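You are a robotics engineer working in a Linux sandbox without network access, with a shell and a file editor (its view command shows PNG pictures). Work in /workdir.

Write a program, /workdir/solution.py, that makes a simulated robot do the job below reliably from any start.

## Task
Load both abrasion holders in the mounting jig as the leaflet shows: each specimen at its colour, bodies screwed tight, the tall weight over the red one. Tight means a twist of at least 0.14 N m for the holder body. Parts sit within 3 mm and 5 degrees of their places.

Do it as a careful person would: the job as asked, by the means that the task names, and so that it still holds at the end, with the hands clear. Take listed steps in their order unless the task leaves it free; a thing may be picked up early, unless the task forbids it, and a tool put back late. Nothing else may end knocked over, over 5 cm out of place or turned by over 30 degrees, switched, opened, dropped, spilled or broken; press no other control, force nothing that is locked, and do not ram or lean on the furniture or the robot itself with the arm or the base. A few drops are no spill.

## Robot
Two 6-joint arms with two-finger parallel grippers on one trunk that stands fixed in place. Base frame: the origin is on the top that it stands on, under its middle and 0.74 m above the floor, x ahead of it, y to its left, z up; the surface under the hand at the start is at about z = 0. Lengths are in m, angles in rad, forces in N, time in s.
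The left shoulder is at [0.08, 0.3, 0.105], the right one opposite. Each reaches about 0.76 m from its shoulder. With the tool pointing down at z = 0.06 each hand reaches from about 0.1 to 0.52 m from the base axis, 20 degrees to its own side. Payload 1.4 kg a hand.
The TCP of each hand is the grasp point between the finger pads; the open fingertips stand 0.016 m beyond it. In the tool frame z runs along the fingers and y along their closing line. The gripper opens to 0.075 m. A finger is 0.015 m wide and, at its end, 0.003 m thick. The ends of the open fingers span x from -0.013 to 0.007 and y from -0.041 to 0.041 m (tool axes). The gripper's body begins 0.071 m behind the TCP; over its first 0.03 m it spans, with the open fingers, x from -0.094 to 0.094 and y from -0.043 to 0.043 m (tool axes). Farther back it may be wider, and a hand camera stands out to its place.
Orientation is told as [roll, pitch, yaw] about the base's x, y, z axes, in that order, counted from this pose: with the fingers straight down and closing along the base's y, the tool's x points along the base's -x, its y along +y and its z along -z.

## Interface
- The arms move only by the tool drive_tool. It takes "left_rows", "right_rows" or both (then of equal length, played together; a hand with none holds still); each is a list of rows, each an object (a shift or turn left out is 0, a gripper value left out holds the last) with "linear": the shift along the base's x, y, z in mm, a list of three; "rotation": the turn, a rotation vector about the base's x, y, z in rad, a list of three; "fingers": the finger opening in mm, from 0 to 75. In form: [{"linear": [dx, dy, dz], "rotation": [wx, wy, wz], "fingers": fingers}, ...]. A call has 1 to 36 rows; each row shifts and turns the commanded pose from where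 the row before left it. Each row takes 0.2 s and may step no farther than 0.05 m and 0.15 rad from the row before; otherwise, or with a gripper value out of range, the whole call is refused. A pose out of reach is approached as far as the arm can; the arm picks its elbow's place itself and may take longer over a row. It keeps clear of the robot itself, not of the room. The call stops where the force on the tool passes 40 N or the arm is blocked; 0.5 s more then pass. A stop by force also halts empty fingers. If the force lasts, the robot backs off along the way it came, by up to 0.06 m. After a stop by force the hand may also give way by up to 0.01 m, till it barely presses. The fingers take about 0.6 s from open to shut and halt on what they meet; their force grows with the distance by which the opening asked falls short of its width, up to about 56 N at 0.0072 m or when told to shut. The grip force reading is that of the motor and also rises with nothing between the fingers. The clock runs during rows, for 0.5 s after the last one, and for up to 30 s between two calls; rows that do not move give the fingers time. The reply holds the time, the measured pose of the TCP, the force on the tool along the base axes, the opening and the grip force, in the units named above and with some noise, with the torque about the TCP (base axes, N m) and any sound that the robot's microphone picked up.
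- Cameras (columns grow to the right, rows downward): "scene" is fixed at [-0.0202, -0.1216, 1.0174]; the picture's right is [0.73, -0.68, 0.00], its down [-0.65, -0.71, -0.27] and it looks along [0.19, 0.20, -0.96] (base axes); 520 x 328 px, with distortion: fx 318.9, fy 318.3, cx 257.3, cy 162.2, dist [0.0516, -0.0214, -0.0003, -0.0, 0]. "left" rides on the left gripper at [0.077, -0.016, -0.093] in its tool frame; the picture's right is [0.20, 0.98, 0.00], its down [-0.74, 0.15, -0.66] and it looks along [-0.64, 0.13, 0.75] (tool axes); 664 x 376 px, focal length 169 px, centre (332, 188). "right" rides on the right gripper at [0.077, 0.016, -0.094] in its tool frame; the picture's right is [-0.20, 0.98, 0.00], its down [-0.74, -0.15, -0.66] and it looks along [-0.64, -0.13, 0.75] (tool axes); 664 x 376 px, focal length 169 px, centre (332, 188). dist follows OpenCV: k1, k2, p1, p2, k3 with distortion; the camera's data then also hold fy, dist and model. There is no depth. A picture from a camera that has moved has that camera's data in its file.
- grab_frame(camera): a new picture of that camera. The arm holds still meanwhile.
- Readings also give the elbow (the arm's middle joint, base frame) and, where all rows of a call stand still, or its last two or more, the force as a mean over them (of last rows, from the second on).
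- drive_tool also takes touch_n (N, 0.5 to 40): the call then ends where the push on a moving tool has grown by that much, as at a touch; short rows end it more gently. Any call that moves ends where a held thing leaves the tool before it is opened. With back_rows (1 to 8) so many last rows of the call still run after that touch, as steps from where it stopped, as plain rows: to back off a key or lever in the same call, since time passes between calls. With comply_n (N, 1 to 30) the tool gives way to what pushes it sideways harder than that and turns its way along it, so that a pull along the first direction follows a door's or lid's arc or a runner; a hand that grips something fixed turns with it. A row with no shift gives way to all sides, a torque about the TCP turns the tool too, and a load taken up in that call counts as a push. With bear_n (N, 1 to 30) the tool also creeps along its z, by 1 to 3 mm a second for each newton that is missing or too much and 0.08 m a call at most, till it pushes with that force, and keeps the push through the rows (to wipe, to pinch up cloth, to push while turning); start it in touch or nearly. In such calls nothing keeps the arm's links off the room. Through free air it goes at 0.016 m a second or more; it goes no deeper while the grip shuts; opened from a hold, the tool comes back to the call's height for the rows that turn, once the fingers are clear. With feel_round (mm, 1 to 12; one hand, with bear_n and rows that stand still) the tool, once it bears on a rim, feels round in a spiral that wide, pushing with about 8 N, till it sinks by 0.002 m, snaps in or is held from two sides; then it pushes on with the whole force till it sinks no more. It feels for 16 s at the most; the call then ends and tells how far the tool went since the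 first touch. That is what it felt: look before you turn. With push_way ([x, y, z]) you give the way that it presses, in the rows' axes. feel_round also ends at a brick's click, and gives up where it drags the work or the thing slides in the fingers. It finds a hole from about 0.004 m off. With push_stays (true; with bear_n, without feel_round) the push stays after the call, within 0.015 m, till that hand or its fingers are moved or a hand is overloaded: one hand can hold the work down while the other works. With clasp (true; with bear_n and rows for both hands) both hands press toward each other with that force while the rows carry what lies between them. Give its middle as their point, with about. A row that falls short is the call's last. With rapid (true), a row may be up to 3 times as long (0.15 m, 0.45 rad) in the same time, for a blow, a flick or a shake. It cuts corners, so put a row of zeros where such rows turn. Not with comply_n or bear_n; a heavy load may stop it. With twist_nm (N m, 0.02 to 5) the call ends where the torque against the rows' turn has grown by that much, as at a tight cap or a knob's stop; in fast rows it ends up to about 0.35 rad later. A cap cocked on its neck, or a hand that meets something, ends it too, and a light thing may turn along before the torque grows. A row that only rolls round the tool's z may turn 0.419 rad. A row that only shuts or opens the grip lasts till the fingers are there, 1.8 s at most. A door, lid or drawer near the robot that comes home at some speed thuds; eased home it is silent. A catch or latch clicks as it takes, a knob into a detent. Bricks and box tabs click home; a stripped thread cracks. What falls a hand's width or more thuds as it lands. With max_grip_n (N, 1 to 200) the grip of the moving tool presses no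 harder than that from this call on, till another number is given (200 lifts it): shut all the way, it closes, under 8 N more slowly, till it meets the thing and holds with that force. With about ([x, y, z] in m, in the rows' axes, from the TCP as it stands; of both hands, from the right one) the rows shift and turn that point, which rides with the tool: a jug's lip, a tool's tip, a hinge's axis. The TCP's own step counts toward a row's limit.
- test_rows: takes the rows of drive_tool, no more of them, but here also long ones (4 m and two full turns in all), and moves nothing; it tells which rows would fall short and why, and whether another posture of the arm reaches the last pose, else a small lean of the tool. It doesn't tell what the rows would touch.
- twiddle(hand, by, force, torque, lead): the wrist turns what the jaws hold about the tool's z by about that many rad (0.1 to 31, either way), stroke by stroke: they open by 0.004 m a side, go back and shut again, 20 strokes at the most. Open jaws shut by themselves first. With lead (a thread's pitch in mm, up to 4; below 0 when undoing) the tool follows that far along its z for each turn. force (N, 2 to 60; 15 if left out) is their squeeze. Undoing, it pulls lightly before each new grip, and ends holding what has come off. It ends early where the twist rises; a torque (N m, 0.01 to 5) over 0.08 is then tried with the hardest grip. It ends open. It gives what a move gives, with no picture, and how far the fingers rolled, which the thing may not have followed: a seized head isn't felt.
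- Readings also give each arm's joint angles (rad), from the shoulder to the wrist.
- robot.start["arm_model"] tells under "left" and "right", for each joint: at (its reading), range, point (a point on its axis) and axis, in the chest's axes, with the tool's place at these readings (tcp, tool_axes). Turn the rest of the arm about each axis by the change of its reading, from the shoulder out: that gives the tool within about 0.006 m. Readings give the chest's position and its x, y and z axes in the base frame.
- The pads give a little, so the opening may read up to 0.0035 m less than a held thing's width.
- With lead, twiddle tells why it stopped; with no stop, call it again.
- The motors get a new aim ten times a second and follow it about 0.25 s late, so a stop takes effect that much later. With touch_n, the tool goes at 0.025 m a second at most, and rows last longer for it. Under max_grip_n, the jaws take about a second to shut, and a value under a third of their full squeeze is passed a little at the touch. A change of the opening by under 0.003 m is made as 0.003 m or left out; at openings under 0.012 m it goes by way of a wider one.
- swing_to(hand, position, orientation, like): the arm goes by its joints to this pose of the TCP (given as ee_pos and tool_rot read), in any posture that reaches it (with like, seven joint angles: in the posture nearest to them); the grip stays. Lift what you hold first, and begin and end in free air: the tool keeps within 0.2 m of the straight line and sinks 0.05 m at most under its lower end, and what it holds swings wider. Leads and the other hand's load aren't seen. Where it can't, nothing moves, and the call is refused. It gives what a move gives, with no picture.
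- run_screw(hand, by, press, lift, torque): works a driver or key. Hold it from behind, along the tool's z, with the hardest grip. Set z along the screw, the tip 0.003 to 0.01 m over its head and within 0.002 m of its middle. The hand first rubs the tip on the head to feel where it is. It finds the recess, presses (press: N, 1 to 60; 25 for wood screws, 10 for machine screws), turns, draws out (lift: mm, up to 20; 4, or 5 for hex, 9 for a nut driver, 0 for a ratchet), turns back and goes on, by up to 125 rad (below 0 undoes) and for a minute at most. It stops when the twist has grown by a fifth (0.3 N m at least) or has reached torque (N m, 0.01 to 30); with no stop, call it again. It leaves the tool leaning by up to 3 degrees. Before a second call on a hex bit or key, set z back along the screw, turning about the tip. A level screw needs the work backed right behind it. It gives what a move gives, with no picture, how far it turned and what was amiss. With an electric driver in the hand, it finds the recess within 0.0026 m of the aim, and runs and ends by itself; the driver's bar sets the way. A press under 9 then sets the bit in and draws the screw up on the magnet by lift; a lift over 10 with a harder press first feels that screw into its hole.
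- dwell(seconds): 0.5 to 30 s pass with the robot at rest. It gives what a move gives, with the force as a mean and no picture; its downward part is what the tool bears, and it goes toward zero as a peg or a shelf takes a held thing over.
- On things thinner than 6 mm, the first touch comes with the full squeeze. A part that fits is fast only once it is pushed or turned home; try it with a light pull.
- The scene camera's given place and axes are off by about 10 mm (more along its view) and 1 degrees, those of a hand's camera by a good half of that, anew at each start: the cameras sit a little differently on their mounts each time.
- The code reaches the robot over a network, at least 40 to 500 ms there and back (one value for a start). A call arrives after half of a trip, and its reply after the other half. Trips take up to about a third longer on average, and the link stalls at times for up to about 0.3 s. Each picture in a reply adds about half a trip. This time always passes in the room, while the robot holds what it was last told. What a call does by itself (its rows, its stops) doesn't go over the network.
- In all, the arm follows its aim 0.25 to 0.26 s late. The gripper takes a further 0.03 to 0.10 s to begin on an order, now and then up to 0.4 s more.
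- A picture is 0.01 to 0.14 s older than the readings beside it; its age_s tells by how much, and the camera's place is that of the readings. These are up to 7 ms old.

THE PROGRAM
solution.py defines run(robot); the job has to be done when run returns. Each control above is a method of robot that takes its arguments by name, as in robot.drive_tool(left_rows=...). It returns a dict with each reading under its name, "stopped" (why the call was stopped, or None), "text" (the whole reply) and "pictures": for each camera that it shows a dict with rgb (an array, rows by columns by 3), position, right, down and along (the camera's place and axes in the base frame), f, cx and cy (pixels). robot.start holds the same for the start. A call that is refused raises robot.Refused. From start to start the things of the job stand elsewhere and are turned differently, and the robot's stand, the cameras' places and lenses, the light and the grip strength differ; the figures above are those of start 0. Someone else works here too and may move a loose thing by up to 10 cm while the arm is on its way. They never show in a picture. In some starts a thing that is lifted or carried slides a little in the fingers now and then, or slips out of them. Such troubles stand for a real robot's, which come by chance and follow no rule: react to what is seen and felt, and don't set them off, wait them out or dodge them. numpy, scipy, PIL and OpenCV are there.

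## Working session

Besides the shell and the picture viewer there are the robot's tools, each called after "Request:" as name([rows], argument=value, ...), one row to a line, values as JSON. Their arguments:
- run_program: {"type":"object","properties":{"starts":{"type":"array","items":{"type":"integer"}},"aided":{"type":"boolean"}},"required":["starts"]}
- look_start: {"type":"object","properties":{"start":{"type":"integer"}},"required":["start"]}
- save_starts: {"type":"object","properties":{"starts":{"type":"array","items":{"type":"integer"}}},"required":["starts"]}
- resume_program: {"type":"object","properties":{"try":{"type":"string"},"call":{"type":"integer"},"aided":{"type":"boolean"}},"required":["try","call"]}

Start 0 reads:
clock: 0.0
left_ee_pos: [0.3977, 0.2944, 0.119]
left_tool_rot: [-0.011, 0.01, 0.004]
left_wrist_force: [-0.3, -0.7, -0.2]
left_ft_torque: [-0.01, 0.0, 0.01]
left_gripper_width: 0.0751
left_finger_force: 0.0
left_joint angles: [0.01, 0.442, 0.0, 1.309, 1.401, 1.56, 0.012]
left_elbow: [0.1931, 0.299, 0.3438]
right_ee_pos: [0.3982, -0.2946, 0.1229]
right_tool_rot: [0.01, 0.018, -0.007]
right_wrist_force: [0.2, -0.9, -0.1]
right_ft_torque: [0.02, -0.01, -0.01]
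right_gripper_width: 0.0751
right_finger_force: 0.1
right_joint angles: [0.009, 0.45, 0.0, 1.283, 1.426, 1.56, 0.016]
right_elbow: [0.1949, -0.299, 0.343]
chest position: [0.0001, -0.0003, 0.105]
chest axes: [[1.0, 0.0, 0.0], [0.0, 1.0, 0.0], [0.0, 0.0, 1.0]]
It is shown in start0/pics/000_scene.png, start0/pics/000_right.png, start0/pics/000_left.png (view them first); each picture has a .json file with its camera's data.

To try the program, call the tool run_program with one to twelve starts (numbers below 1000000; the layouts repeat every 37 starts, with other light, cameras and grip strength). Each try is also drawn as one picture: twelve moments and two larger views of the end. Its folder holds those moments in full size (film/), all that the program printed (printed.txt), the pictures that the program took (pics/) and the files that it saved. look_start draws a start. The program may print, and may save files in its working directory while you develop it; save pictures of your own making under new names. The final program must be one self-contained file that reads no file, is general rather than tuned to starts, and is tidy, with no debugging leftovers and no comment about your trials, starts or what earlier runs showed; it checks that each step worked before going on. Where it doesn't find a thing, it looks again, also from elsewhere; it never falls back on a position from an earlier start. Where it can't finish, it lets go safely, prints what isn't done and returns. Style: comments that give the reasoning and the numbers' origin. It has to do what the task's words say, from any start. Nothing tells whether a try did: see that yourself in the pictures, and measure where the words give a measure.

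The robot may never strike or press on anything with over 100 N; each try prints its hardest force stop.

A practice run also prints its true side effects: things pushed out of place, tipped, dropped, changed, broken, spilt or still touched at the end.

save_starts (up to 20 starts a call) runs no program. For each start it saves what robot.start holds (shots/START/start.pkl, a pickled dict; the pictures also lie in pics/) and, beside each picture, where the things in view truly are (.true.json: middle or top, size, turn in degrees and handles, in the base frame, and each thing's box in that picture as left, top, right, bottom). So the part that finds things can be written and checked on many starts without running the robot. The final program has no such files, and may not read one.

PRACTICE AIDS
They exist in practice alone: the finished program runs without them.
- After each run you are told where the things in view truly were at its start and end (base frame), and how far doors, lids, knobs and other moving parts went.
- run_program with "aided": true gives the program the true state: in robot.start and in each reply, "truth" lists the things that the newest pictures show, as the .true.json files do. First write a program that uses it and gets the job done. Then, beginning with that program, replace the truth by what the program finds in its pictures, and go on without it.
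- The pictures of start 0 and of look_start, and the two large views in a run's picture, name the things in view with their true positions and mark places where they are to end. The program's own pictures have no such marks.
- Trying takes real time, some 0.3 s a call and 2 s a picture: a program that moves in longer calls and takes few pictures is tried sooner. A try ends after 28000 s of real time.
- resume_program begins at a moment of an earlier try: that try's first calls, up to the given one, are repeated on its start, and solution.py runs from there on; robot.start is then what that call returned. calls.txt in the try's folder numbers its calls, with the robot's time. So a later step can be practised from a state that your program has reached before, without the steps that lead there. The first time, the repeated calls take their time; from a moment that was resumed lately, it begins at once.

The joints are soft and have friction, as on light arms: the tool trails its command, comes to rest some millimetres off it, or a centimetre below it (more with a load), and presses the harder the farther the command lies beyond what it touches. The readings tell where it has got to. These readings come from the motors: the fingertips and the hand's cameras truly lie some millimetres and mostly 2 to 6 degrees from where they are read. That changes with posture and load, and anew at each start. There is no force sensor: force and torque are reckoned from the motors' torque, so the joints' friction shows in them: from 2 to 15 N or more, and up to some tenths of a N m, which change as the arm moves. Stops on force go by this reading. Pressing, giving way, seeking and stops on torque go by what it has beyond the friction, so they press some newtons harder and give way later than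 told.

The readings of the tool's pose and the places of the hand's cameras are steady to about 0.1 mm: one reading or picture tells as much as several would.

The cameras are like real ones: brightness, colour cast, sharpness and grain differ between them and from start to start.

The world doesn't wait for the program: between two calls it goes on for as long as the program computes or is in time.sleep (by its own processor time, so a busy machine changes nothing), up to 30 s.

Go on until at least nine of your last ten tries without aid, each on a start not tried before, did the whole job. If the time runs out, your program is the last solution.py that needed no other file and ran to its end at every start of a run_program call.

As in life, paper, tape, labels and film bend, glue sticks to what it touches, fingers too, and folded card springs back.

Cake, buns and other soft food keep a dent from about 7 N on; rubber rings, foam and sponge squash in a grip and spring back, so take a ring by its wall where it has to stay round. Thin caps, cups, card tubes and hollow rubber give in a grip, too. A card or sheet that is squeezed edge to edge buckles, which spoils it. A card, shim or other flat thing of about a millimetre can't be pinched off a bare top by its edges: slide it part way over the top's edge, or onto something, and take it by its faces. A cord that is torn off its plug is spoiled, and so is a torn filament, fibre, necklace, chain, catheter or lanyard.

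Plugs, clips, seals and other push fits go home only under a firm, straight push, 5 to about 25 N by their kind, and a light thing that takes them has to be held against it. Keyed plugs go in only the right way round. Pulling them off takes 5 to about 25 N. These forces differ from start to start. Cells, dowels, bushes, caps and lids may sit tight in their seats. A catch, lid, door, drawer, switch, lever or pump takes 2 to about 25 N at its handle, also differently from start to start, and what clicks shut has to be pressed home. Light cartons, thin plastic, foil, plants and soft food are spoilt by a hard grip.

```bash
cd /workdir; ls -laR . | head -50; cat start0/pics/*.json; nproc; free -g; python3 -V
```

```text
.:
total 16
drwxr-xr-x  4 agent agent 4096 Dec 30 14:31 .
drwxr-xr-x 22 root  root  4096 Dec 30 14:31 ..
drwxr-xr-x  2 agent agent 4096 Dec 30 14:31 pics
drwxr-xr-x  3 agent agent 4096 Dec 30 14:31 start0

./pics:
total 8
drwxr-xr-x 2 agent agent 4096 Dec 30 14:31 .
drwxr-xr-x 4 agent agent 4096 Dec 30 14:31 ..

./start0:
total 12
drwxr-xr-x 3 agent agent 4096 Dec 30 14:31 .
drwxr-xr-x 4 agent agent 4096 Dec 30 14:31 ..
drwxr-xr-x 2 agent agent 4096 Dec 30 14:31 pics

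./start0/pics:
total 1076
drwxr-xr-x 2 agent agent   4096 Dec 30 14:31 .
drwxr-xr-x 3 agent agent   4096 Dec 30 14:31 ..
-rw-r--r-- 1 agent agent    198 Jan  1  1970 000_left.json
-rw-r--r-- 1 agent agent 411717 Jan  1  1970 000_left.png
-rw-r--r-- 1 agent agent    200 Jan  1  1970 000_right.json
-rw-r--r-- 1 agent agent 377414 Jan  1  1970 000_right.png
-rw-r--r-- 1 agent agent    277 Jan  1  1970 000_scene.json
-rw-r--r-- 1 agent agent 285948 Jan  1  1970 000_scene.png
{"position": [0.3215, 0.279, 0.2141], "right": [-0.2056, 0.9786, -0.0063], "down": [0.7456, 0.1608, 0.6467], "along": [0.6339, 0.1282, -0.7627], "f": 169.1, "cx": 332.0, "cy": 188.0, "age_s": 0.107}{"position": [0.3233, -0.2796, 0.2179], "right": [0.2096, 0.9777, 0.0082], "down": [0.7494, -0.1661, 0.6411], "along": [0.6281, -0.1282, -0.7674], "f": 169.1, "cx": 332.0, "cy": 188.0, "age_s": 0.082}{"position": [-0.0202, -0.1216, 1.0174], "right": [0.7339, -0.6793, 0.0], "down": [-0.6534, -0.7059, -0.2733], "along": [0.1856, 0.2006, -0.9619], "f": 318.9, "cx": 257.3, "cy": 162.2, "fy": 318.3, "dist": [0.0516, -0.0214, -0.0003, -0.0, 0], "model": "radial", "age_s": 0.079}2
               total        used        free      shared  buff/cache   available
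Mem:               3           0           3           0           0           3
Swap:              0           0           0
Python 3.13.15
```

View /workdir/start0/pics/000_scene.png

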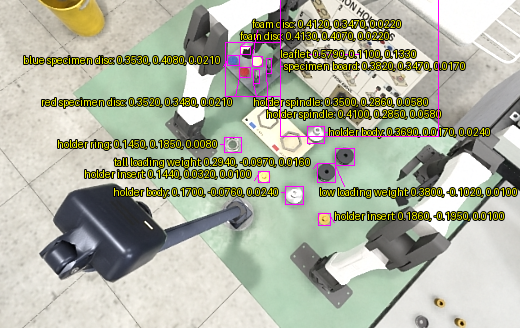

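View /workdir/start0/pics/000_right.png

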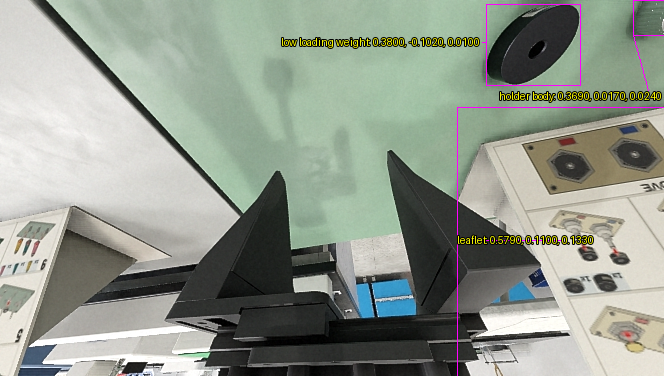

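View /workdir/start0/pics/000_left.png

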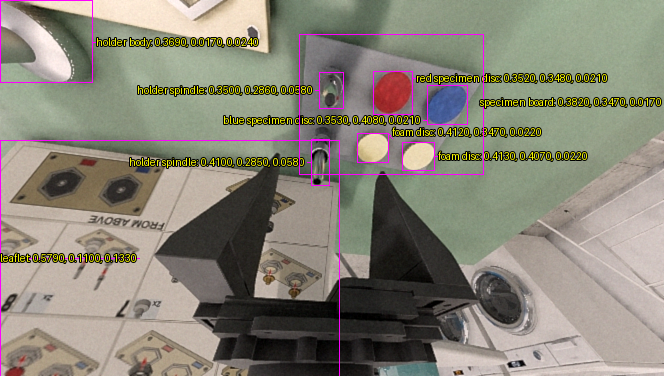

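Request:
save_starts(starts=[0,1,2,3,4,5,6,7,8,9,10,11,12,13,14,15,16,17,18,19])

```text
shots/0: start.pkl, pics/000_scene.true.json, pics/000_right.true.json, pics/000_left.true.json
shots/1: start.pkl, pics/000_scene.true.json, pics/000_right.true.json, pics/000_left.true.json
start 2: the simulator could not run this start; take another
shots/3: start.pkl, pics/000_scene.true.json, pics/000_right.true.json, pics/000_left.true.json
shots/4: start.pkl, pics/000_scene.true.json, pics/000_right.true.json, pics/000_left.true.json
shots/5: start.pkl, pics/000_scene.true.json, pics/000_right.true.json, pics/000_left.true.json
shots/6: start.pkl, pics/000_scene.true.json, pics/000_right.true.json, pics/000_left.true.json
shots/7: start.pkl, pics/000_scene.true.json, pics/000_right.true.json, pics/000_left.true.json
shots/8: start.pkl, pics/000_scene.true.json, pics/000_right.true.json, pics/000_left.true.json
shots/9: start.pkl, pics/000_scene.true.json, pics/000_right.true.json, pics/000_left.true.json
shots/10: start.pkl, pics/000_scene.true.json, pics/000_right.true.json, pics/000_left.true.json
shots/11: start.pkl, pics/000_scene.true.json, pics/000_right.true.json, pics/000_left.true.json
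shots/12: start.pkl, pics/000_scene.true.json, pics/000_right.true.json, pics/000_left.true.json
shots/13: start.pkl, pics/000_scene.true.json, pics/000_right.true.json, pics/000_left.true.json
shots/14: start.pkl, pics/000_scene.true.json, pics/000_right.true.json, pics/000_left.true.json
shots/15: start.pkl, pics/000_scene.true.json, pics/000_right.true.json, pics/000_left.true.json
shots/16: start.pkl, pics/000_scene.true.json, pics/000_right.true.json, pics/000_left.true.json
shots/17: start.pkl, pics/000_scene.true.json, pics/000_right.true.json, pics/000_left.true.json
shots/18: start.pkl, pics/000_scene.true.json, pics/000_right.true.json, pics/000_left.true.json
shots/19: start.pkl, pics/000_scene.true.json, pics/000_right.true.json, pics/000_left.true.json
```

Request:
look_start(start=1)

```text
clock: 0.0
left_ee_pos: [0.3982, 0.294, 0.1223]
left_tool_rot: [-0.01, -0.016, 0.0]
left_wrist_force: [0.4, 0.2, -0.1]
left_ft_torque: [0.0, 0.01, 0.01]
left_gripper_width: 0.0751
left_finger_force: 0.0
left_joint angles: [0.012, 0.415, 0.0, 1.328, 1.382, 1.56, 0.012]
left_elbow: [0.187, 0.2989, 0.3469]
right_ee_pos: [0.3986, -0.2943, 0.1217]
right_tool_rot: [0.01, 0.019, -0.003]
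right_wrist_force: [-0.9, 0.2, 0.2]
right_ft_torque: [-0.01, 0.0, 0.03]
right_gripper_width: 0.0751
right_finger_force: 0.0
right_joint angles: [0.01, 0.454, 0.0, 1.283, 1.424, 1.56, 0.012]
right_elbow: [0.196, -0.299, 0.342]
chest position: [-0.0001, 0.0001, 0.105]
chest axes: [[1.0, 0.0, 0.0], [0.0, 1.0, 0.0], [0.0, 0.0, 1.0]]
pictures: runs/002_start1/pics/000_scene.png, runs/002_start1/pics/000_right.png, runs/002_start1/pics/000_left.png
```

```bash
cd /workdir; ls -R shots/0 runs; for f in shots/0/pics/*.true.json; do echo $f; cat $f; echo; done; python3 -c "
import pickle
d=pickle.load(open('shots/0/start.pkl','rb'))
for k,v in d.items():
    if k=='pictures':
        for c,p in v.items(): print(c,{kk:(vv.shape if kk=='rgb' else vv) for kk,vv in p.items()})
    else: print(k,v)
"
```

```text
runs:
002_start1

runs/002_start1:
pics

runs/002_start1/pics:
000_left.json
000_left.png
000_right.json
000_right.png
000_scene.json
000_scene.png

shots/0:
pics
start.pkl

shots/0/pics:
000_left.json
000_left.png
000_left.true.json
000_right.json
000_right.png
000_right.true.json
000_scene.json
000_scene.png
000_scene.true.json
shots/0/pics/000_left.true.json
{"time_s": 0.0, "things": [{"name": "blue specimen disc", "centre": [0.353, 0.408, 0.021], "size": [0.038, 0.038, 0.002], "yaw": -91.0, "tilt": 0, "foot_top_z": [0.02, 0.022], "box": [427, 85, 467, 124]}, {"name": "foam disc", "centre": [0.413, 0.407, 0.022], "size": [0.038, 0.038, 0.003], "yaw": -91.0, "tilt": 0, "foot_top_z": [0.02, 0.023], "box": [402, 142, 434, 170]}, {"name": "holder insert", "centre": [0.186, -0.195, 0.01], "size": [0.038, 0.038, 0.02], "yaw": 155.0, "tilt": 0, "foot_top_z": [0.0, 0.02]}, {"name": "holder spindle", "centre": [0.35, 0.286, 0.058], "size": [0.018, 0.018, 0.095], "yaw": -91.0, "tilt":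 0, "foot_top_z": [0.01, 0.105], "box": [319, 72, 343, 108]}, {"name": "low loading weight", "centre": [0.38, -0.102, 0.01], "size": [0.054, 0.051, 0.02], "yaw": -99.0, "tilt": 0, "foot_top_z": [0.0, 0.02]}, {"name": "holder ring", "centre": [0.145, 0.185, 0.008], "size": [0.05, 0.058, 0.016], "yaw": -128.0, "tilt": 0, "foot_top_z": [0.0, 0.016]}, {"name": "red specimen disc", "centre": [0.352, 0.348, 0.021], "size": [0.038, 0.038, 0.002], "yaw": -91.0, "tilt": 0, "foot_top_z": [0.02, 0.022], "box": [373, 71, 412, 114]}, {"name": "foam disc", "centre": [0.412, 0.347, 0.022], "size": [0.038, 0.038, 0.003], "yaw": -91.0, "tilt": 0, "foot_top_z": [0.02, 0.023], "box": [357, 133, 388, 162]}, {"name": "holder insert", "centre": [0.144, 0.032, 0.01], "size": [0.038, 0.038, 0.02], "yaw": 72.0, "tilt": 0, "foot_top_z": [0.0, 0.02]}, {"name": "holder spindle", "centre": [0.41, 0.285, 0.058], "size": [0.018, 0.018, 0.095], "yaw": -91.0, "tilt": 0, "foot_top_z": [0.01, 0.105], "box": [311, 139, 329, 185]}, {"name": "tall loading weight", "centre": [0.294, -0.097, 0.016], "size": [0.054, 0.051, 0.031], "yaw": -47.0, "tilt": 0, "foot_top_z": [0.0, 0.031]}, {"name": "holder body", "centre": [0.17, -0.076, 0.024], "size": [0.055, 0.055, 0.048], "yaw": -55.0, "tilt": 0, "foot_top_z": [0.0, 0.048]}, {"name": "holder body", "centre": [0.369, 0.017, 0.024], "size": [0.055, 0.055, 0.048], "yaw": 97.0, "tilt": 0, "foot_top_z": [0.0, 0.048], "box": [0, 0, 92, 82]}, {"name": "specimen board", "centre": [0.382, 0.347, 0.017], "size": [0.18, 0.12, 0.034], "yaw": -91.0, "tilt": 0, "foot_top_z": [0.0, 0.034], "box": [299, 34, 483, 174]}, {"name": "leaflet", "centre": [0.579, 0.11, 0.133], "size": [0.42, 0.193, 0.265], "yaw": -90.0, "tilt": 0, "foot_top_z": [0.0, 0.265], "box": [0, 140, 339, 376]}]}
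shots/0/pics/000_right.true.json
{"time_s": 0.0, "things": [{"name": "blue specimen disc", "centre": [0.353, 0.408, 0.021], "size": [0.038, 0.038, 0.002], "yaw": -91.0, "tilt": 0, "foot_top_z": [0.02, 0.022]}, {"name": "foam disc", "centre": [0.413, 0.407, 0.022], "size": [0.038, 0.038, 0.003], "yaw": -91.0, "tilt": 0, "foot_top_z": [0.02, 0.023]}, {"name": "holder insert", "centre": [0.186, -0.195, 0.01], "size": [0.038, 0.038, 0.02], "yaw": 155.0, "tilt": 0, "foot_top_z": [0.0, 0.02]}, {"name": "holder spindle", "centre": [0.35, 0.286, 0.058], "size": [0.018, 0.018, 0.095], "yaw": -91.0, "tilt": 0, "foot_top_z": [0.01, 0.105]}, {"name": "low loading weight", "centre": [0.38, -0.102, 0.01], "size": [0.054, 0.051, 0.02], "yaw": -99.0, "tilt": 0, "foot_top_z": [0.0, 0.02], "box": [486, 4, 580, 85]}, {"name": "holder ring", "centre": [0.145, 0.185, 0.008], "size": [0.05, 0.058, 0.016], "yaw": -128.0, "tilt": 0, "foot_top_z": [0.0, 0.016]}, {"name": "red specimen disc", "centre": [0.352, 0.348, 0.021], "size": [0.038, 0.038, 0.002], "yaw": -91.0, "tilt": 0, "foot_top_z": [0.02, 0.022]}, {"name": "foam disc", "centre": [0.412, 0.347, 0.022], "size": [0.038, 0.038, 0.003], "yaw": -91.0, "tilt": 0, "foot_top_z": [0.02, 0.023]}, {"name": "holder insert", "centre": [0.144, 0.032, 0.01], "size": [0.038, 0.038, 0.02], "yaw": 72.0, "tilt": 0, "foot_top_z": [0.0, 0.02]}, {"name": "holder spindle", "centre": [0.41, 0.285, 0.058], "size": [0.018, 0.018, 0.095], "yaw": -91.0, "tilt": 0, "foot_top_z": [0.01, 0.105]}, {"name": "tall loading weight", "centre": [0.294, -0.097, 0.016], "size": [0.054, 0.051, 0.031], "yaw": -47.0, "tilt": 0, "foot_top_z": [0.0, 0.031]}, {"name": "holder body", "centre": [0.17, -0.076, 0.024], "size": [0.055, 0.055, 0.048], "yaw": -55.0, "tilt": 0, "foot_top_z":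 [0.0, 0.048]}, {"name": "holder body", "centre": [0.369, 0.017, 0.024], "size": [0.055, 0.055, 0.048], "yaw": 97.0, "tilt": 0, "foot_top_z": [0.0, 0.048], "box": [633, 0, 664, 35]}, {"name": "specimen board", "centre": [0.382, 0.347, 0.017], "size": [0.18, 0.12, 0.034], "yaw": -91.0, "tilt": 0, "foot_top_z": [0.0, 0.034]}, {"name": "leaflet", "centre": [0.579, 0.11, 0.133], "size": [0.42, 0.193, 0.265], "yaw": -90.0, "tilt": 0, "foot_top_z": [0.0, 0.265], "box": [457, 107, 664, 376]}]}
shots/0/pics/000_scene.true.json
{"time_s": 0.0, "things": [{"name": "blue specimen disc", "centre": [0.353, 0.408, 0.021], "size": [0.038, 0.038, 0.002], "yaw": -91.0, "tilt": 0, "foot_top_z": [0.02, 0.022], "box": [227, 55, 239, 65]}, {"name": "foam disc", "centre": [0.413, 0.407, 0.022], "size": [0.038, 0.038, 0.003], "yaw": -91.0, "tilt": 0, "foot_top_z": [0.02, 0.023], "box": [240, 46, 250, 54]}, {"name": "holder insert", "centre": [0.186, -0.195, 0.01], "size": [0.038, 0.038, 0.02], "yaw": 155.0, "tilt": 0, "foot_top_z": [0.0, 0.02], "box": [318, 213, 330, 225]}, {"name": "holder spindle", "centre": [0.35, 0.286, 0.058], "size": [0.018, 0.018, 0.095], "yaw": -91.0, "tilt": 0, "foot_top_z": [0.01, 0.105], "box": [253, 69, 259, 83]}, {"name": "low loading weight", "centre": [0.38, -0.102, 0.01], "size": [0.054, 0.051, 0.02], "yaw": -99.0, "tilt": 0, "foot_top_z": [0.0, 0.02], "box": [335, 148, 354, 165]}, {"name": "holder ring", "centre": [0.145, 0.185, 0.008], "size": [0.05, 0.058, 0.016], "yaw": -128.0, "tilt": 0, "foot_top_z": [0.0, 0.016], "box": [224, 137, 241, 152]}, {"name": "red specimen disc", "centre": [0.352, 0.348, 0.021], "size": [0.038, 0.038, 0.002], "yaw": -91.0, "tilt": 0, "foot_top_z": [0.02, 0.022], "box": [239, 67, 250, 77]}, {"name": "foam disc", "centre": [0.412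, 0.347, 0.022], "size": [0.038, 0.038, 0.003], "yaw": -91.0, "tilt": 0, "foot_top_z": [0.02, 0.023], "box": [252, 56, 262, 66]}, {"name": "holder insert", "centre": [0.144, 0.032, 0.01], "size": [0.038, 0.038, 0.02], "yaw": 72.0, "tilt": 0, "foot_top_z": [0.0, 0.02], "box": [258, 171, 269, 182]}, {"name": "holder spindle", "centre": [0.41, 0.285, 0.058], "size": [0.018, 0.018, 0.095], "yaw": -91.0, "tilt": 0, "foot_top_z": [0.01, 0.105], "box": [266, 58, 271, 73]}, {"name": "tall loading weight", "centre": [0.294, -0.097, 0.016], "size": [0.054, 0.051, 0.031], "yaw": -47.0, "tilt": 0, "foot_top_z": [0.0, 0.031], "box": [317, 163, 335, 182]}, {"name": "holder body", "centre": [0.17, -0.076, 0.024], "size": [0.055, 0.055, 0.048], "yaw": -55.0, "tilt": 0, "foot_top_z": [0.0, 0.048], "box": [285, 186, 303, 204]}, {"name": "holder body", "centre": [0.369, 0.017, 0.024], "size": [0.055, 0.055, 0.048], "yaw": 97.0, "tilt": 0, "foot_top_z": [0.0, 0.048], "box": [307, 126, 324, 143]}, {"name": "specimen board", "centre": [0.382, 0.347, 0.017], "size": [0.18, 0.12, 0.034], "yaw": -91.0, "tilt": 0, "foot_top_z": [0.0, 0.034], "box": [225, 42, 280, 96]}, {"name": "leaflet", "centre": [0.579, 0.11, 0.133], "size": [0.42, 0.193, 0.265], "yaw": -90.0, "tilt": 0, "foot_top_z": [0.0, 0.265], "box": [280, -7, 438, 136]}]}
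stopped None
text clock: 0.0
left_ee_pos: [0.3977, 0.2944, 0.119]
left_tool_rot: [-0.011, 0.01, 0.004]
left_wrist_force: [-0.3, -0.7, -0.2]
left_ft_torque: [-0.01, 0.0, 0.01]
left_gripper_width: 0.0751
left_finger_force: 0.0
left_joint angles: [0.01, 0.442, 0.0, 1.309, 1.401, 1.56, 0.012]
left_elbow: [0.1931, 0.299, 0.3438]
right_ee_pos: [0.3982, -0.2946, 0.1229]
right_tool_rot: [0.01, 0.018, -0.007]
right_wrist_force: [0.2, -0.9, -0.1]
right_ft_torque: [0.02, -0.01, -0.01]
right_gripper_width: 0.0751
right_finger_force: 0.1
right_joint angles: [0.009, 0.45, 0.0, 1.283, 1.426, 1.56, 0.016]
right_elbow: [0.1949, -0.299, 0.343]
chest position: [0.0001, -0.0003, 0.105]
chest axes: [[1.0, 0.0, 0.0], [0.0, 1.0, 0.0], [0.0, 0.0, 1.0]]
clock 0.0
left_ee_pos [0.3977, 0.2944, 0.119]
left_tool_rot [-0.011, 0.01, 0.004]
left_wrist_force [-0.3, -0.7, -0.2]
left_ft_torque [-0.01, 0.0, 0.01]
left_gripper_width 0.0751
left_finger_force 0.0
left_joint angles [0.01, 0.442, 0.0, 1.309, 1.401, 1.56, 0.012]
left_elbow [0.1931, 0.299, 0.3438]
right_ee_pos [0.3982, -0.2946, 0.1229]
right_tool_rot [0.01, 0.018, -0.007]
right_wrist_force [0.2, -0.9, -0.1]
right_ft_torque [0.02, -0.01, -0.01]
right_gripper_width 0.0751
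right_finger_force 0.1
right_joint angles [0.009, 0.45, 0.0, 1.283, 1.426, 1.56, 0.016]
right_elbow [0.1949, -0.299, 0.343]
chest position [0.0001, -0.0003, 0.105]
chest axes [[1.0, 0.0, 0.0], [0.0, 1.0, 0.0], [0.0, 0.0, 1.0]]
scene {'position': array([-0.0202, -0.1216,  1.0174]), 'right': array([ 0.7339, -0.6793,  0.    ]), 'down': array([-0.6534, -0.7059, -0.2733]), 'along': array([ 0.1856,  0.2006, -0.9619]), 'f': 318.9, 'cx': 257.3, 'cy': 162.2, 'fy': 318.3, 'dist': array([ 0.0516, -0.0214, -0.0003, -0.    ,  0.    ]), 'model': 'radial', 'age_s': 0.079, 'rgb': (328, 520, 3)}
right {'position': array([ 0.3233, -0.2796,  0.2179]), 'right': array([0.2096, 0.9777, 0.0082]), 'down': array([ 0.7494, -0.1661,  0.6411]), 'along': array([ 0.6281, -0.1282, -0.7674]), 'f': 169.1, 'cx': 332.0, 'cy': 188.0, 'age_s': 0.082, 'rgb': (376, 664, 3)}
left {'position': array([0.3215, 0.279 , 0.2141]), 'right': array([-0.2056,  0.9786, -0.0063]), 'down': array([0.7456, 0.1608, 0.6467]), 'along': array([ 0.6339,  0.1282, -0.7627]), 'f': 169.1, 'cx': 332.0, 'cy': 188.0, 'age_s': 0.107, 'rgb': (376, 664, 3)}
arm_model {'left': {'at': [0.0103, 0.44122, 0.0, 1.30952, 1.40202, 1.56015, 0.01309], 'range': [[-2.58309, 3.01942], [-1.53589, 2.05949], [0.0, 0.0], [0.03491, 3.05433], [-1.53589, 1.53589], [0.03491, 3.10669], [-2.05949, 2.05949]], 'point': [[0.06, 0.3, -0.0409], [0.08, 0.2998, 0.0], [0.08, 0.2998, 0.0], [0.1927, 0.2986, 0.2388], [0.4445, 0.296, 0.2539], [0.4832, 0.2956, 0.1795], [0.4433, 0.2957, 0.1447]], 'axis': [[0.0, 0.0, -1.0], [0.0103, 0.9999, 0.0], [0.0, 0.0, 0.0], [0.0103, 0.9999, 0.0], [0.0103, 0.9999, 0.0], [0.9999, -0.0103, -0.0111], [0.0112, 0.0105, 0.9999]], 'slides': [False, False, False, False, False, False, False], 'tcp': [0.3978, 0.2942, 0.0142], 'tool_axes': [[-0.9999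, -0.0028, 0.0112], [-0.0029, 0.9999, -0.0104], [-0.0112, -0.0105, -0.9999]]}, 'right': {'at': [0.0082, 0.45047, 0.0, 1.28317, 1.42576, 1.55998, 0.01501], 'range': [[-2.58309, 3.01942], [-1.53589, 2.05949], [0.0, 0.0], [0.03491, 3.05433], [-1.53589, 1.53589], [0.03491, 3.10669], [-2.05949, 2.05949]], 'point': [[0.06, -0.3, -0.0409], [0.08, -0.2998, 0.0], [0.08, -0.2998, 0.0], [0.1949, -0.2989, 0.2377], [0.4464, -0.2968, 0.2572], [0.4846, -0.2965, 0.1825], [0.4445, -0.2965, 0.1479]], 'axis': [[0.0, 0.0, 1.0], [-0.0082, 1.0, 0.0], [0.0, 0.0, 0.0], [-0.0082, 1.0, 0.0], [-0.0082, 1.0, 0.0], [-0.9998, -0.0082, 0.0178], [-0.0179, 0.0107, -0.9998]], 'slides': [False, False, False, False, False, False, False], 'tcp': [0.3981, -0.2948, 0.0177], 'tool_axes': [[-0.9998, 0.0068, 0.018], [0.007, 0.9999, 0.0106], [-0.0179, 0.0107, -0.9998]]}}
```

View /workdir/runs/002_start1/pics/000_scene.png

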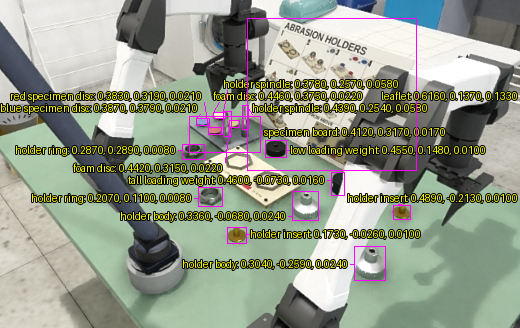

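```bash
cd /workdir; mkdir -p tmp; cat > tmp/mont.py <<'E'
import pickle,sys,numpy as np,cv2,os
from PIL import Image
def mont(ims,cols,out,scale=1):
    h=max(i.shape[0] for i in ims);w=max(i.shape[1] for i in ims)
    rows=(len(ims)+cols-1)//cols
    M=np.zeros((rows*h,cols*w,3),np.uint8)
    for k,i in enumerate(ims): M[k//cols*h:k//cols*h+i.shape[0],k%cols*w:k%cols*w+i.shape[1]]=i
    if scale!=1: M=cv2.resize(M,None,fx=scale,fy=scale,interpolation=cv2.INTER_CUBIC)
    Image.fromarray(M).save(out)
if __name__=='__main__':
    cam=sys.argv[1]; ims=[]
    for s in sys.argv[3:]:
        d=pickle.load(open(f'shots/{s}/start.pkl','rb'))
        p=d['pictures'][cam]
        i=p['rgb'].copy(); cv2.putText(i,s,(5,20),0,0.7,(255,0,0),2); ims.append(i)
        print(s,i.shape,p['position'],p['along'],p['f'],p.get('dist'))
    mont(ims,3,sys.argv[2])
E
python3 tmp/mont.py scene tmp/a.png 0 1 3 4 5 6 7 8 9; python3 tmp/mont.py scene tmp/b.png 10 11 12 13 14 15 16 17 18
```

```text
0 (328, 520, 3) [-0.0202 -0.1216  1.0174] [ 0.1856  0.2006 -0.9619] 318.9 [ 0.0516 -0.0214 -0.0003 -0.      0.    ]
1 (328, 520, 3) [-0.2444 -0.5363  0.6466] [ 0.5589  0.6174 -0.5536] 437.4 [ 0.0516 -0.0214 -0.0003 -0.      0.    ]
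3 (328, 520, 3) [-0.7025 -1.4044  1.4316] [ 0.4581  0.6718 -0.582 ] 437.4 [ 0.0516 -0.0214 -0.0003 -0.      0.    ]
4 (328, 520, 3) [-0.3479  0.4782  0.7213] [ 0.5836 -0.5514 -0.5961] 437.4 [ 0.0516 -0.0214 -0.0003 -0.      0.    ]
5 (328, 520, 3) [-0.5175  1.0639  1.3435] [ 0.4298 -0.5824 -0.69  ] 437.4 [ 0.0516 -0.0214 -0.0003 -0.      0.    ]
6 (328, 520, 3) [-0.1668 -0.4592  0.8544] [ 0.3183  0.5245 -0.7897] 401.2 [ 0.0516 -0.0214 -0.0003 -0.      0.    ]
7 (328, 520, 3) [-0.1617  0.3533  0.8783] [ 0.4001 -0.4636 -0.7906] 430.5 [ 0.0516 -0.0214 -0.0003 -0.      0.    ]
8 (328, 520, 3) [-0.1483 -0.3566  0.814 ] [ 0.4057  0.4991 -0.7657] 426.1 [ 0.0516 -0.0214 -0.0003 -0.      0.    ]
9 (328, 520, 3) [ 0.061  -0.0731  1.0906] [ 0.1344  0.1613 -0.9777] 399.9 [ 0.0516 -0.0214 -0.0003 -0.      0.    ]
10 (328, 520, 3) [-0.8156  0.9292  1.0055] [ 0.6521 -0.555  -0.5165] 437.4 [ 0.0516 -0.0214 -0.0003 -0.      0.    ]
11 (328, 520, 3) [-0.6567  0.1973  0.8563] [ 0.7514 -0.2627 -0.6053] 437.4 [ 0.0516 -0.0214 -0.0003 -0.      0.    ]
12 (328, 520, 3) [-0.1165  0.1668  1.3478] [ 0.2369 -0.1828 -0.9542] 436.6 [ 0.0516 -0.0214 -0.0003 -0.      0.    ]
13 (328, 520, 3) [0.0501 0.3895 0.9232] [ 0.2005 -0.4823 -0.8527] 398.8 [ 0.0516 -0.0214 -0.0003 -0.      0.    ]
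14 (328, 520, 3) [-0.0721 -0.5058  0.8784] [ 0.3415  0.5257 -0.7791] 410.8 [ 0.0516 -0.0214 -0.0003 -0.      0.    ]
15 (328, 520, 3) [-0.3883 -0.23    0.6899] [ 0.6852  0.3587 -0.634 ] 437.4 [ 0.0516 -0.0214 -0.0003 -0.      0.    ]
16 (328, 520, 3) [-0.2486  0.5369  0.7271] [ 0.5375 -0.5837 -0.6086] 437.4 [ 0.0516 -0.0214 -0.0003 -0.      0.    ]
17 (328, 520, 3) [-0.476  -0.933   1.5392] [ 0.4188  0.4154 -0.8075] 437.4 [ 0.0516 -0.0214 -0.0003 -0.      0.    ]
18 (328, 520, 3) [-0.0868 -0.5532  0.7811] [ 0.4084  0.5797 -0.7051] 437.4 [ 0.0516 -0.0214 -0.0003 -0.      0.    ]
```

View /workdir/tmp/a.png

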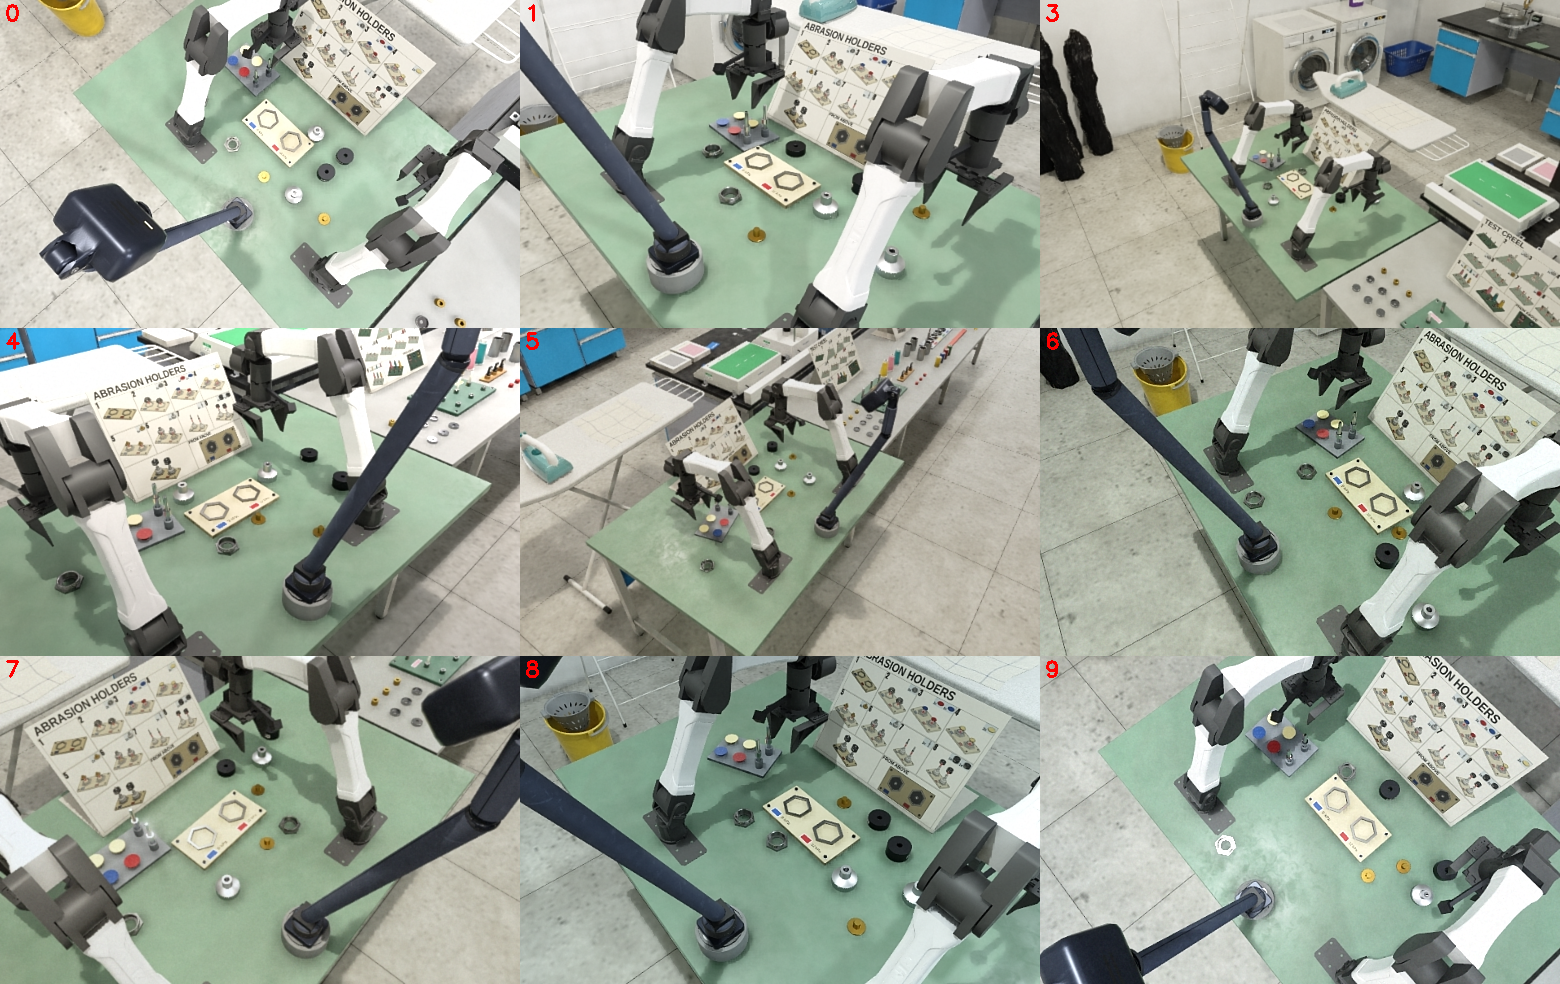

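View /workdir/tmp/b.png

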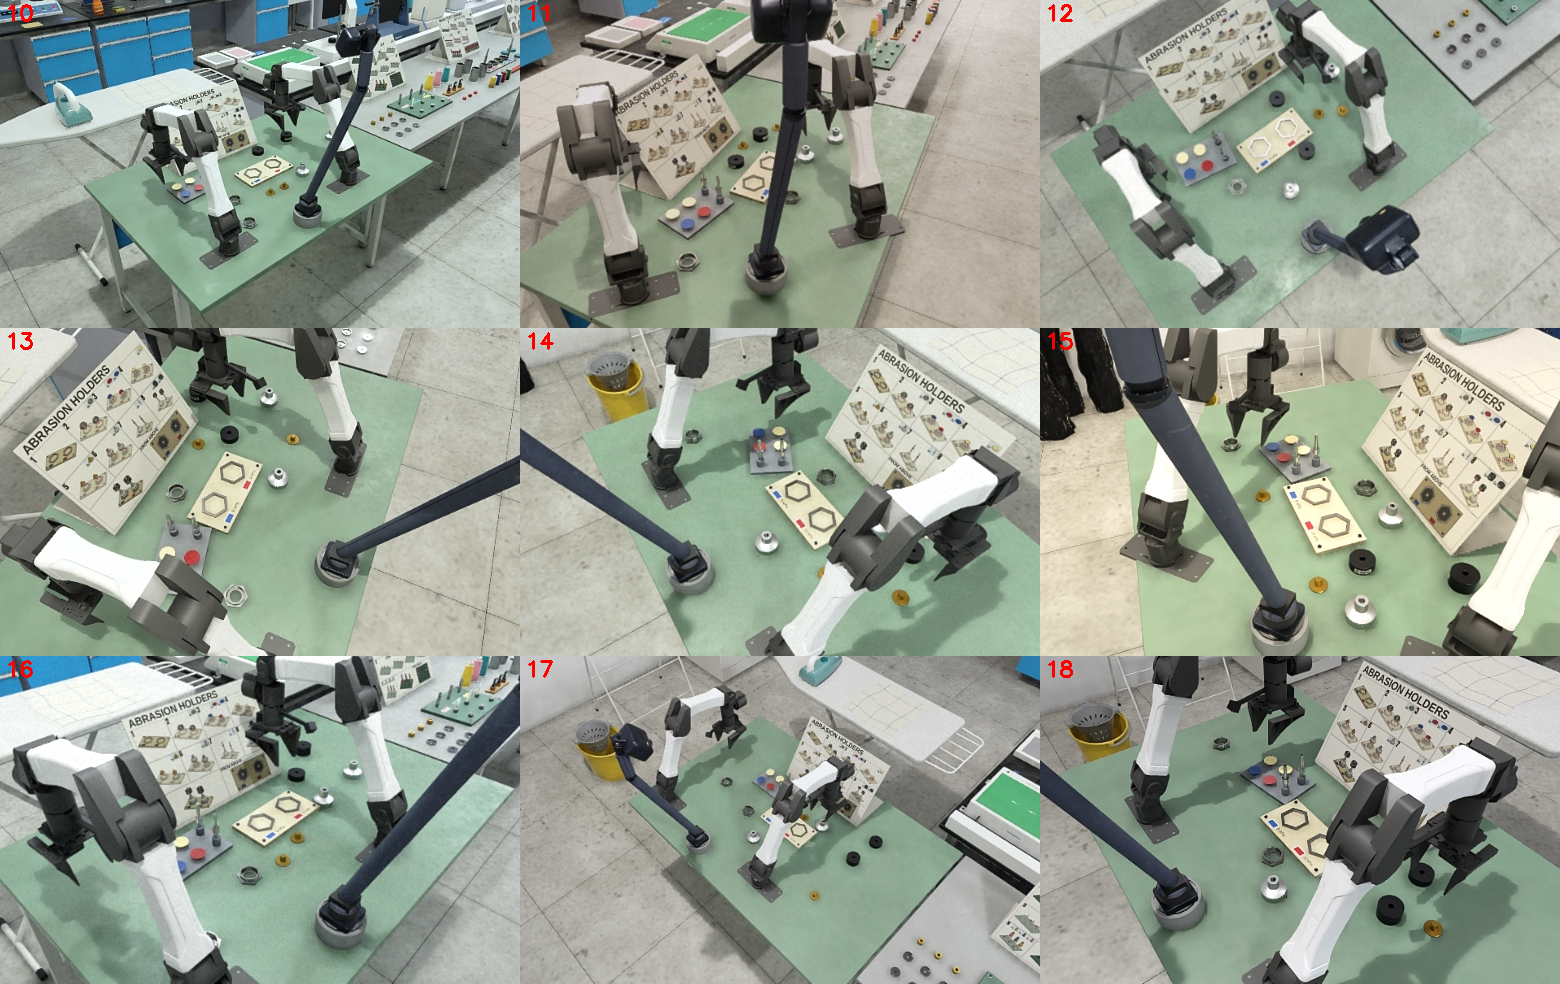

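Request:
save_starts(starts=[20,21,22,23,24,25,26,27,28,29,30,31,32,33,34,35,36,39])

```text
shots/20: start.pkl, pics/000_scene.true.json, pics/000_right.true.json, pics/000_left.true.json
shots/21: start.pkl, pics/000_scene.true.json, pics/000_right.true.json, pics/000_left.true.json
shots/22: start.pkl, pics/000_scene.true.json, pics/000_right.true.json, pics/000_left.true.json
shots/23: start.pkl, pics/000_scene.true.json, pics/000_right.true.json, pics/000_left.true.json
shots/24: start.pkl, pics/000_scene.true.json, pics/000_right.true.json, pics/000_left.true.json
shots/25: start.pkl, pics/000_scene.true.json, pics/000_right.true.json, pics/000_left.true.json
shots/26: start.pkl, pics/000_scene.true.json, pics/000_right.true.json, pics/000_left.true.json
shots/27: start.pkl, pics/000_scene.true.json, pics/000_right.true.json, pics/000_left.true.json
shots/28: start.pkl, pics/000_scene.true.json, pics/000_right.true.json, pics/000_left.true.json
shots/29: start.pkl, pics/000_scene.true.json, pics/000_right.true.json, pics/000_left.true.json
shots/30: start.pkl, pics/000_scene.true.json, pics/000_right.true.json, pics/000_left.true.json
shots/31: start.pkl, pics/000_scene.true.json, pics/000_right.true.json, pics/000_left.true.json
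shots/32: start.pkl, pics/000_scene.true.json, pics/000_right.true.json, pics/000_left.true.json
shots/33: start.pkl, pics/000_scene.true.json, pics/000_right.true.json, pics/000_left.true.json
shots/34: start.pkl, pics/000_scene.true.json, pics/000_right.true.json, pics/000_left.true.json
shots/35: start.pkl, pics/000_scene.true.json, pics/000_right.true.json, pics/000_left.true.json
shots/36: start.pkl, pics/000_scene.true.json, pics/000_right.true.json, pics/000_left.true.json
start 39: the simulator could not run this start; take another
```

```bash
cd /workdir; cat > tmp/lay.py <<'E'
import json,os,numpy as np,cv2
from PIL import Image
col={'holder ring':(0,0,0),'holder body':(150,150,150),'holder insert':(220,160,0),'tall loading weight':(120,0,120),'low loading weight':(0,120,120),'holder spindle':(0,200,0),'foam disc':(230,230,100),'red specimen disc':(255,0,0),'blue specimen disc':(0,0,255)}
M=np.full((900,1500,3),255,np.uint8)
def px(x,y): return int(750-y*1100),int(850-x*1100)
for x in np.arange(0,.8,.1): cv2.line(M,px(x,-.7),px(x,.7),(220,220,220))
for y in np.arange(-.7,.7,.1): cv2.line(M,px(0,y),px(.8,y),(220,220,220))
names=set()
for s in sorted(map(int,os.listdir('shots'))):
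    f=f'shots/{s}/pics/000_scene.true.json'
    if not os.path.exists(f): continue
    T=json.load(open(f))['things']
    o=''
    for t in sorted(T,key=lambda t:t['name']):
        names.add((t['name'],tuple(t['size']),tuple(t['foot_top_z'])))
        c=t['centre']
        if t['name'] in col: cv2.circle(M,px(c[0],c[1]),6,col[t['name']],-1)
        else:
            r=cv2.boxPoints(((c[0],c[1]),(t['size'][0],t['size'][1]),t['yaw']))
            cv2.polylines(M,[np.array([px(*p) for p in r])],True,(200,200,255),1)
        if t['name'] in('leaflet','specimen board','holder ring') or t['name'] not in col: o+=f" {t['name'][-6:]}({c[0]:.2f},{c[1]:.2f},{t['yaw']:.0f})"
    print(s,len(T),o)
for n in sorted(names): print(n)
Image.fromarray(M).save('tmp/a.png')
E
python3 tmp/lay.py
```

```text
0 15  r ring(0.14,0.18,-128) eaflet(0.58,0.11,-90)  board(0.38,0.35,-91)
1 16  r ring(0.29,0.29,46) r ring(0.21,0.11,33) eaflet(0.62,0.14,-90)  board(0.41,0.32,-94)
3 16  r ring(0.20,0.19,156) r ring(0.42,0.19,122) eaflet(0.62,0.14,-92)  board(0.31,0.39,-73)
4 16  r ring(0.38,0.33,-131) r ring(0.23,0.02,3) eaflet(0.61,-0.12,-89)  board(0.41,0.14,-99)
5 16  r ring(0.18,0.16,-32) r ring(0.27,0.42,39) eaflet(0.61,-0.01,-88)  board(0.38,0.23,-75)
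6 16  r ring(0.07,0.15,13) r ring(0.24,0.16,-5) eaflet(0.61,0.04,-93)  board(0.38,0.26,-79)
7 16  r ring(0.30,0.23,140) r ring(0.20,-0.21,15) eaflet(0.63,-0.09,-90)  board(0.44,0.12,-94)
8 16  r ring(0.23,0.12,140) r ring(0.22,0.23,153) eaflet(0.63,0.11,-90)  board(0.36,0.42,-66)
9 15  r ring(0.42,0.11,-167) r ring(0.03,0.17,37) eaflet(0.62,0.02,-89)  board(0.34,0.30,-85)
10 16  r ring(0.25,0.13,-71) r ring(0.12,0.17,-174) eaflet(0.63,-0.02,-90)  board(0.42,0.19,-88)
11 16  r ring(0.11,0.17,158) r ring(0.25,-0.15,-142) eaflet(0.57,0.10,-44)  board(0.28,0.11,-57)
12 16  r ring(0.28,0.10,-31) r ring(0.29,0.34,149) eaflet(0.62,-0.10,-90)  board(0.42,0.13,-100)
13 16  r ring(0.19,0.16,-134) r ring(0.45,-0.03,131) eaflet(0.62,-0.07,-92)  board(0.35,0.13,-75)
14 16  r ring(0.20,0.41,56) r ring(0.44,0.07,-106) eaflet(0.62,-0.01,-91)  board(0.36,0.24,-119)
15 16  r ring(0.46,0.40,-149) r ring(0.44,-0.01,-111) eaflet(0.52,-0.15,-135)  board(0.48,0.21,-123)
16 16  r ring(0.23,0.02,-52) r ring(0.17,0.21,35) eaflet(0.57,-0.16,-92)  board(0.39,0.06,-89)
17 16  r ring(0.30,0.18,65) r ring(0.26,-0.01,90) eaflet(0.63,-0.19,-90)  board(0.45,0.01,-88)
18 15  r ring(0.35,0.46,-88) r ring(0.23,0.00,82) eaflet(0.62,0.02,-91)  board(0.40,0.23,-80)
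19 16  r ring(0.28,0.33,168) r ring(0.14,0.12,112) eaflet(0.62,-0.04,-89)  board(0.44,0.16,-90)
20 16  r ring(0.16,-0.06,165) r ring(0.22,0.22,-8) eaflet(0.63,-0.09,-90)  board(0.43,0.12,-110)
21 15  r ring(0.16,0.61,-171) r ring(0.06,0.58,57)  board(0.27,0.47,-93)
22 16  r ring(0.24,0.27,77) r ring(0.23,0.17,134) eaflet(0.61,0.02,-88)  board(0.38,0.32,-87)
23 14  r ring(0.44,0.47,-130) r ring(0.55,0.10,7) eaflet(0.59,-0.08,-135)  board(0.56,0.32,-144)
24 16  r ring(0.43,0.39,-146) r ring(0.13,0.13,-130) eaflet(0.53,0.11,-90)  board(0.29,0.41,-72)
25 16  r ring(0.33,0.36,-98) r ring(0.39,0.46,-80) eaflet(0.61,-0.04,-137)  board(0.57,0.36,-141)
26 16  r ring(0.21,0.35,172) r ring(0.14,0.14,-70) eaflet(0.63,0.11,-90)  board(0.41,0.33,-63)
27 16  r ring(0.21,-0.01,-115) r ring(0.34,0.23,-93) eaflet(0.62,-0.18,-91)  board(0.43,0.03,-79)
28 16  r ring(0.16,0.08,30) r ring(0.27,0.14,64) eaflet(0.63,-0.19,-90)  board(0.43,0.04,-71)
29 16  r ring(0.13,0.12,-144) r ring(0.28,0.32,111) eaflet(0.58,-0.04,-88)  board(0.43,0.31,-99)
30 16  r ring(0.22,0.05,99) r ring(0.20,0.22,161) eaflet(0.62,0.03,-91)  board(0.39,0.26,-63)
31 16  r ring(0.24,0.03,109) r ring(0.14,0.19,41) eaflet(0.63,0.01,-90)  board(0.31,0.28,-85)
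32 16  r ring(0.25,0.29,-72) r ring(0.42,0.18,-156) eaflet(0.62,0.19,-91)  board(0.40,0.40,-65)
33 16  r ring(0.43,0.39,-79) r ring(0.16,0.05,127) eaflet(0.63,0.01,-90)  board(0.41,0.22,-83)
34 16  r ring(0.13,0.12,35) r ring(0.27,0.25,143) eaflet(0.57,-0.05,-90)  board(0.39,0.20,-93)
35 16  r ring(0.28,0.33,-114) r ring(0.10,0.14,-164) eaflet(0.63,0.11,-90)  board(0.41,0.41,-77)
36 16  r ring(0.19,0.08,-137) r ring(0.52,0.29,128) eaflet(0.57,-0.03,-83)  board(0.33,0.16,-107)
('blue specimen disc', (0.038, 0.038, 0.002), (0.02, 0.022))
('foam disc', (0.038, 0.038, 0.003), (0.02, 0.023))
('holder body', (0.055, 0.055, 0.048), (0.0, 0.048))
('holder insert', (0.038, 0.038, 0.02), (0.0, 0.02))
('holder ring', (0.05, 0.058, 0.016), (0.0, 0.016))
('holder spindle', (0.018, 0.018, 0.095), (0.01, 0.105))
('leaflet', (0.42, 0.193, 0.265), (0.0, 0.265))
('low loading weight', (0.054, 0.051, 0.02), (0.0, 0.02))
('red specimen disc', (0.038, 0.038, 0.002), (0.02, 0.022))
('specimen board', (0.18, 0.12, 0.034), (0.0, 0.034))
('tall loading weight', (0.054, 0.051, 0.031), (0.0, 0.031))
```

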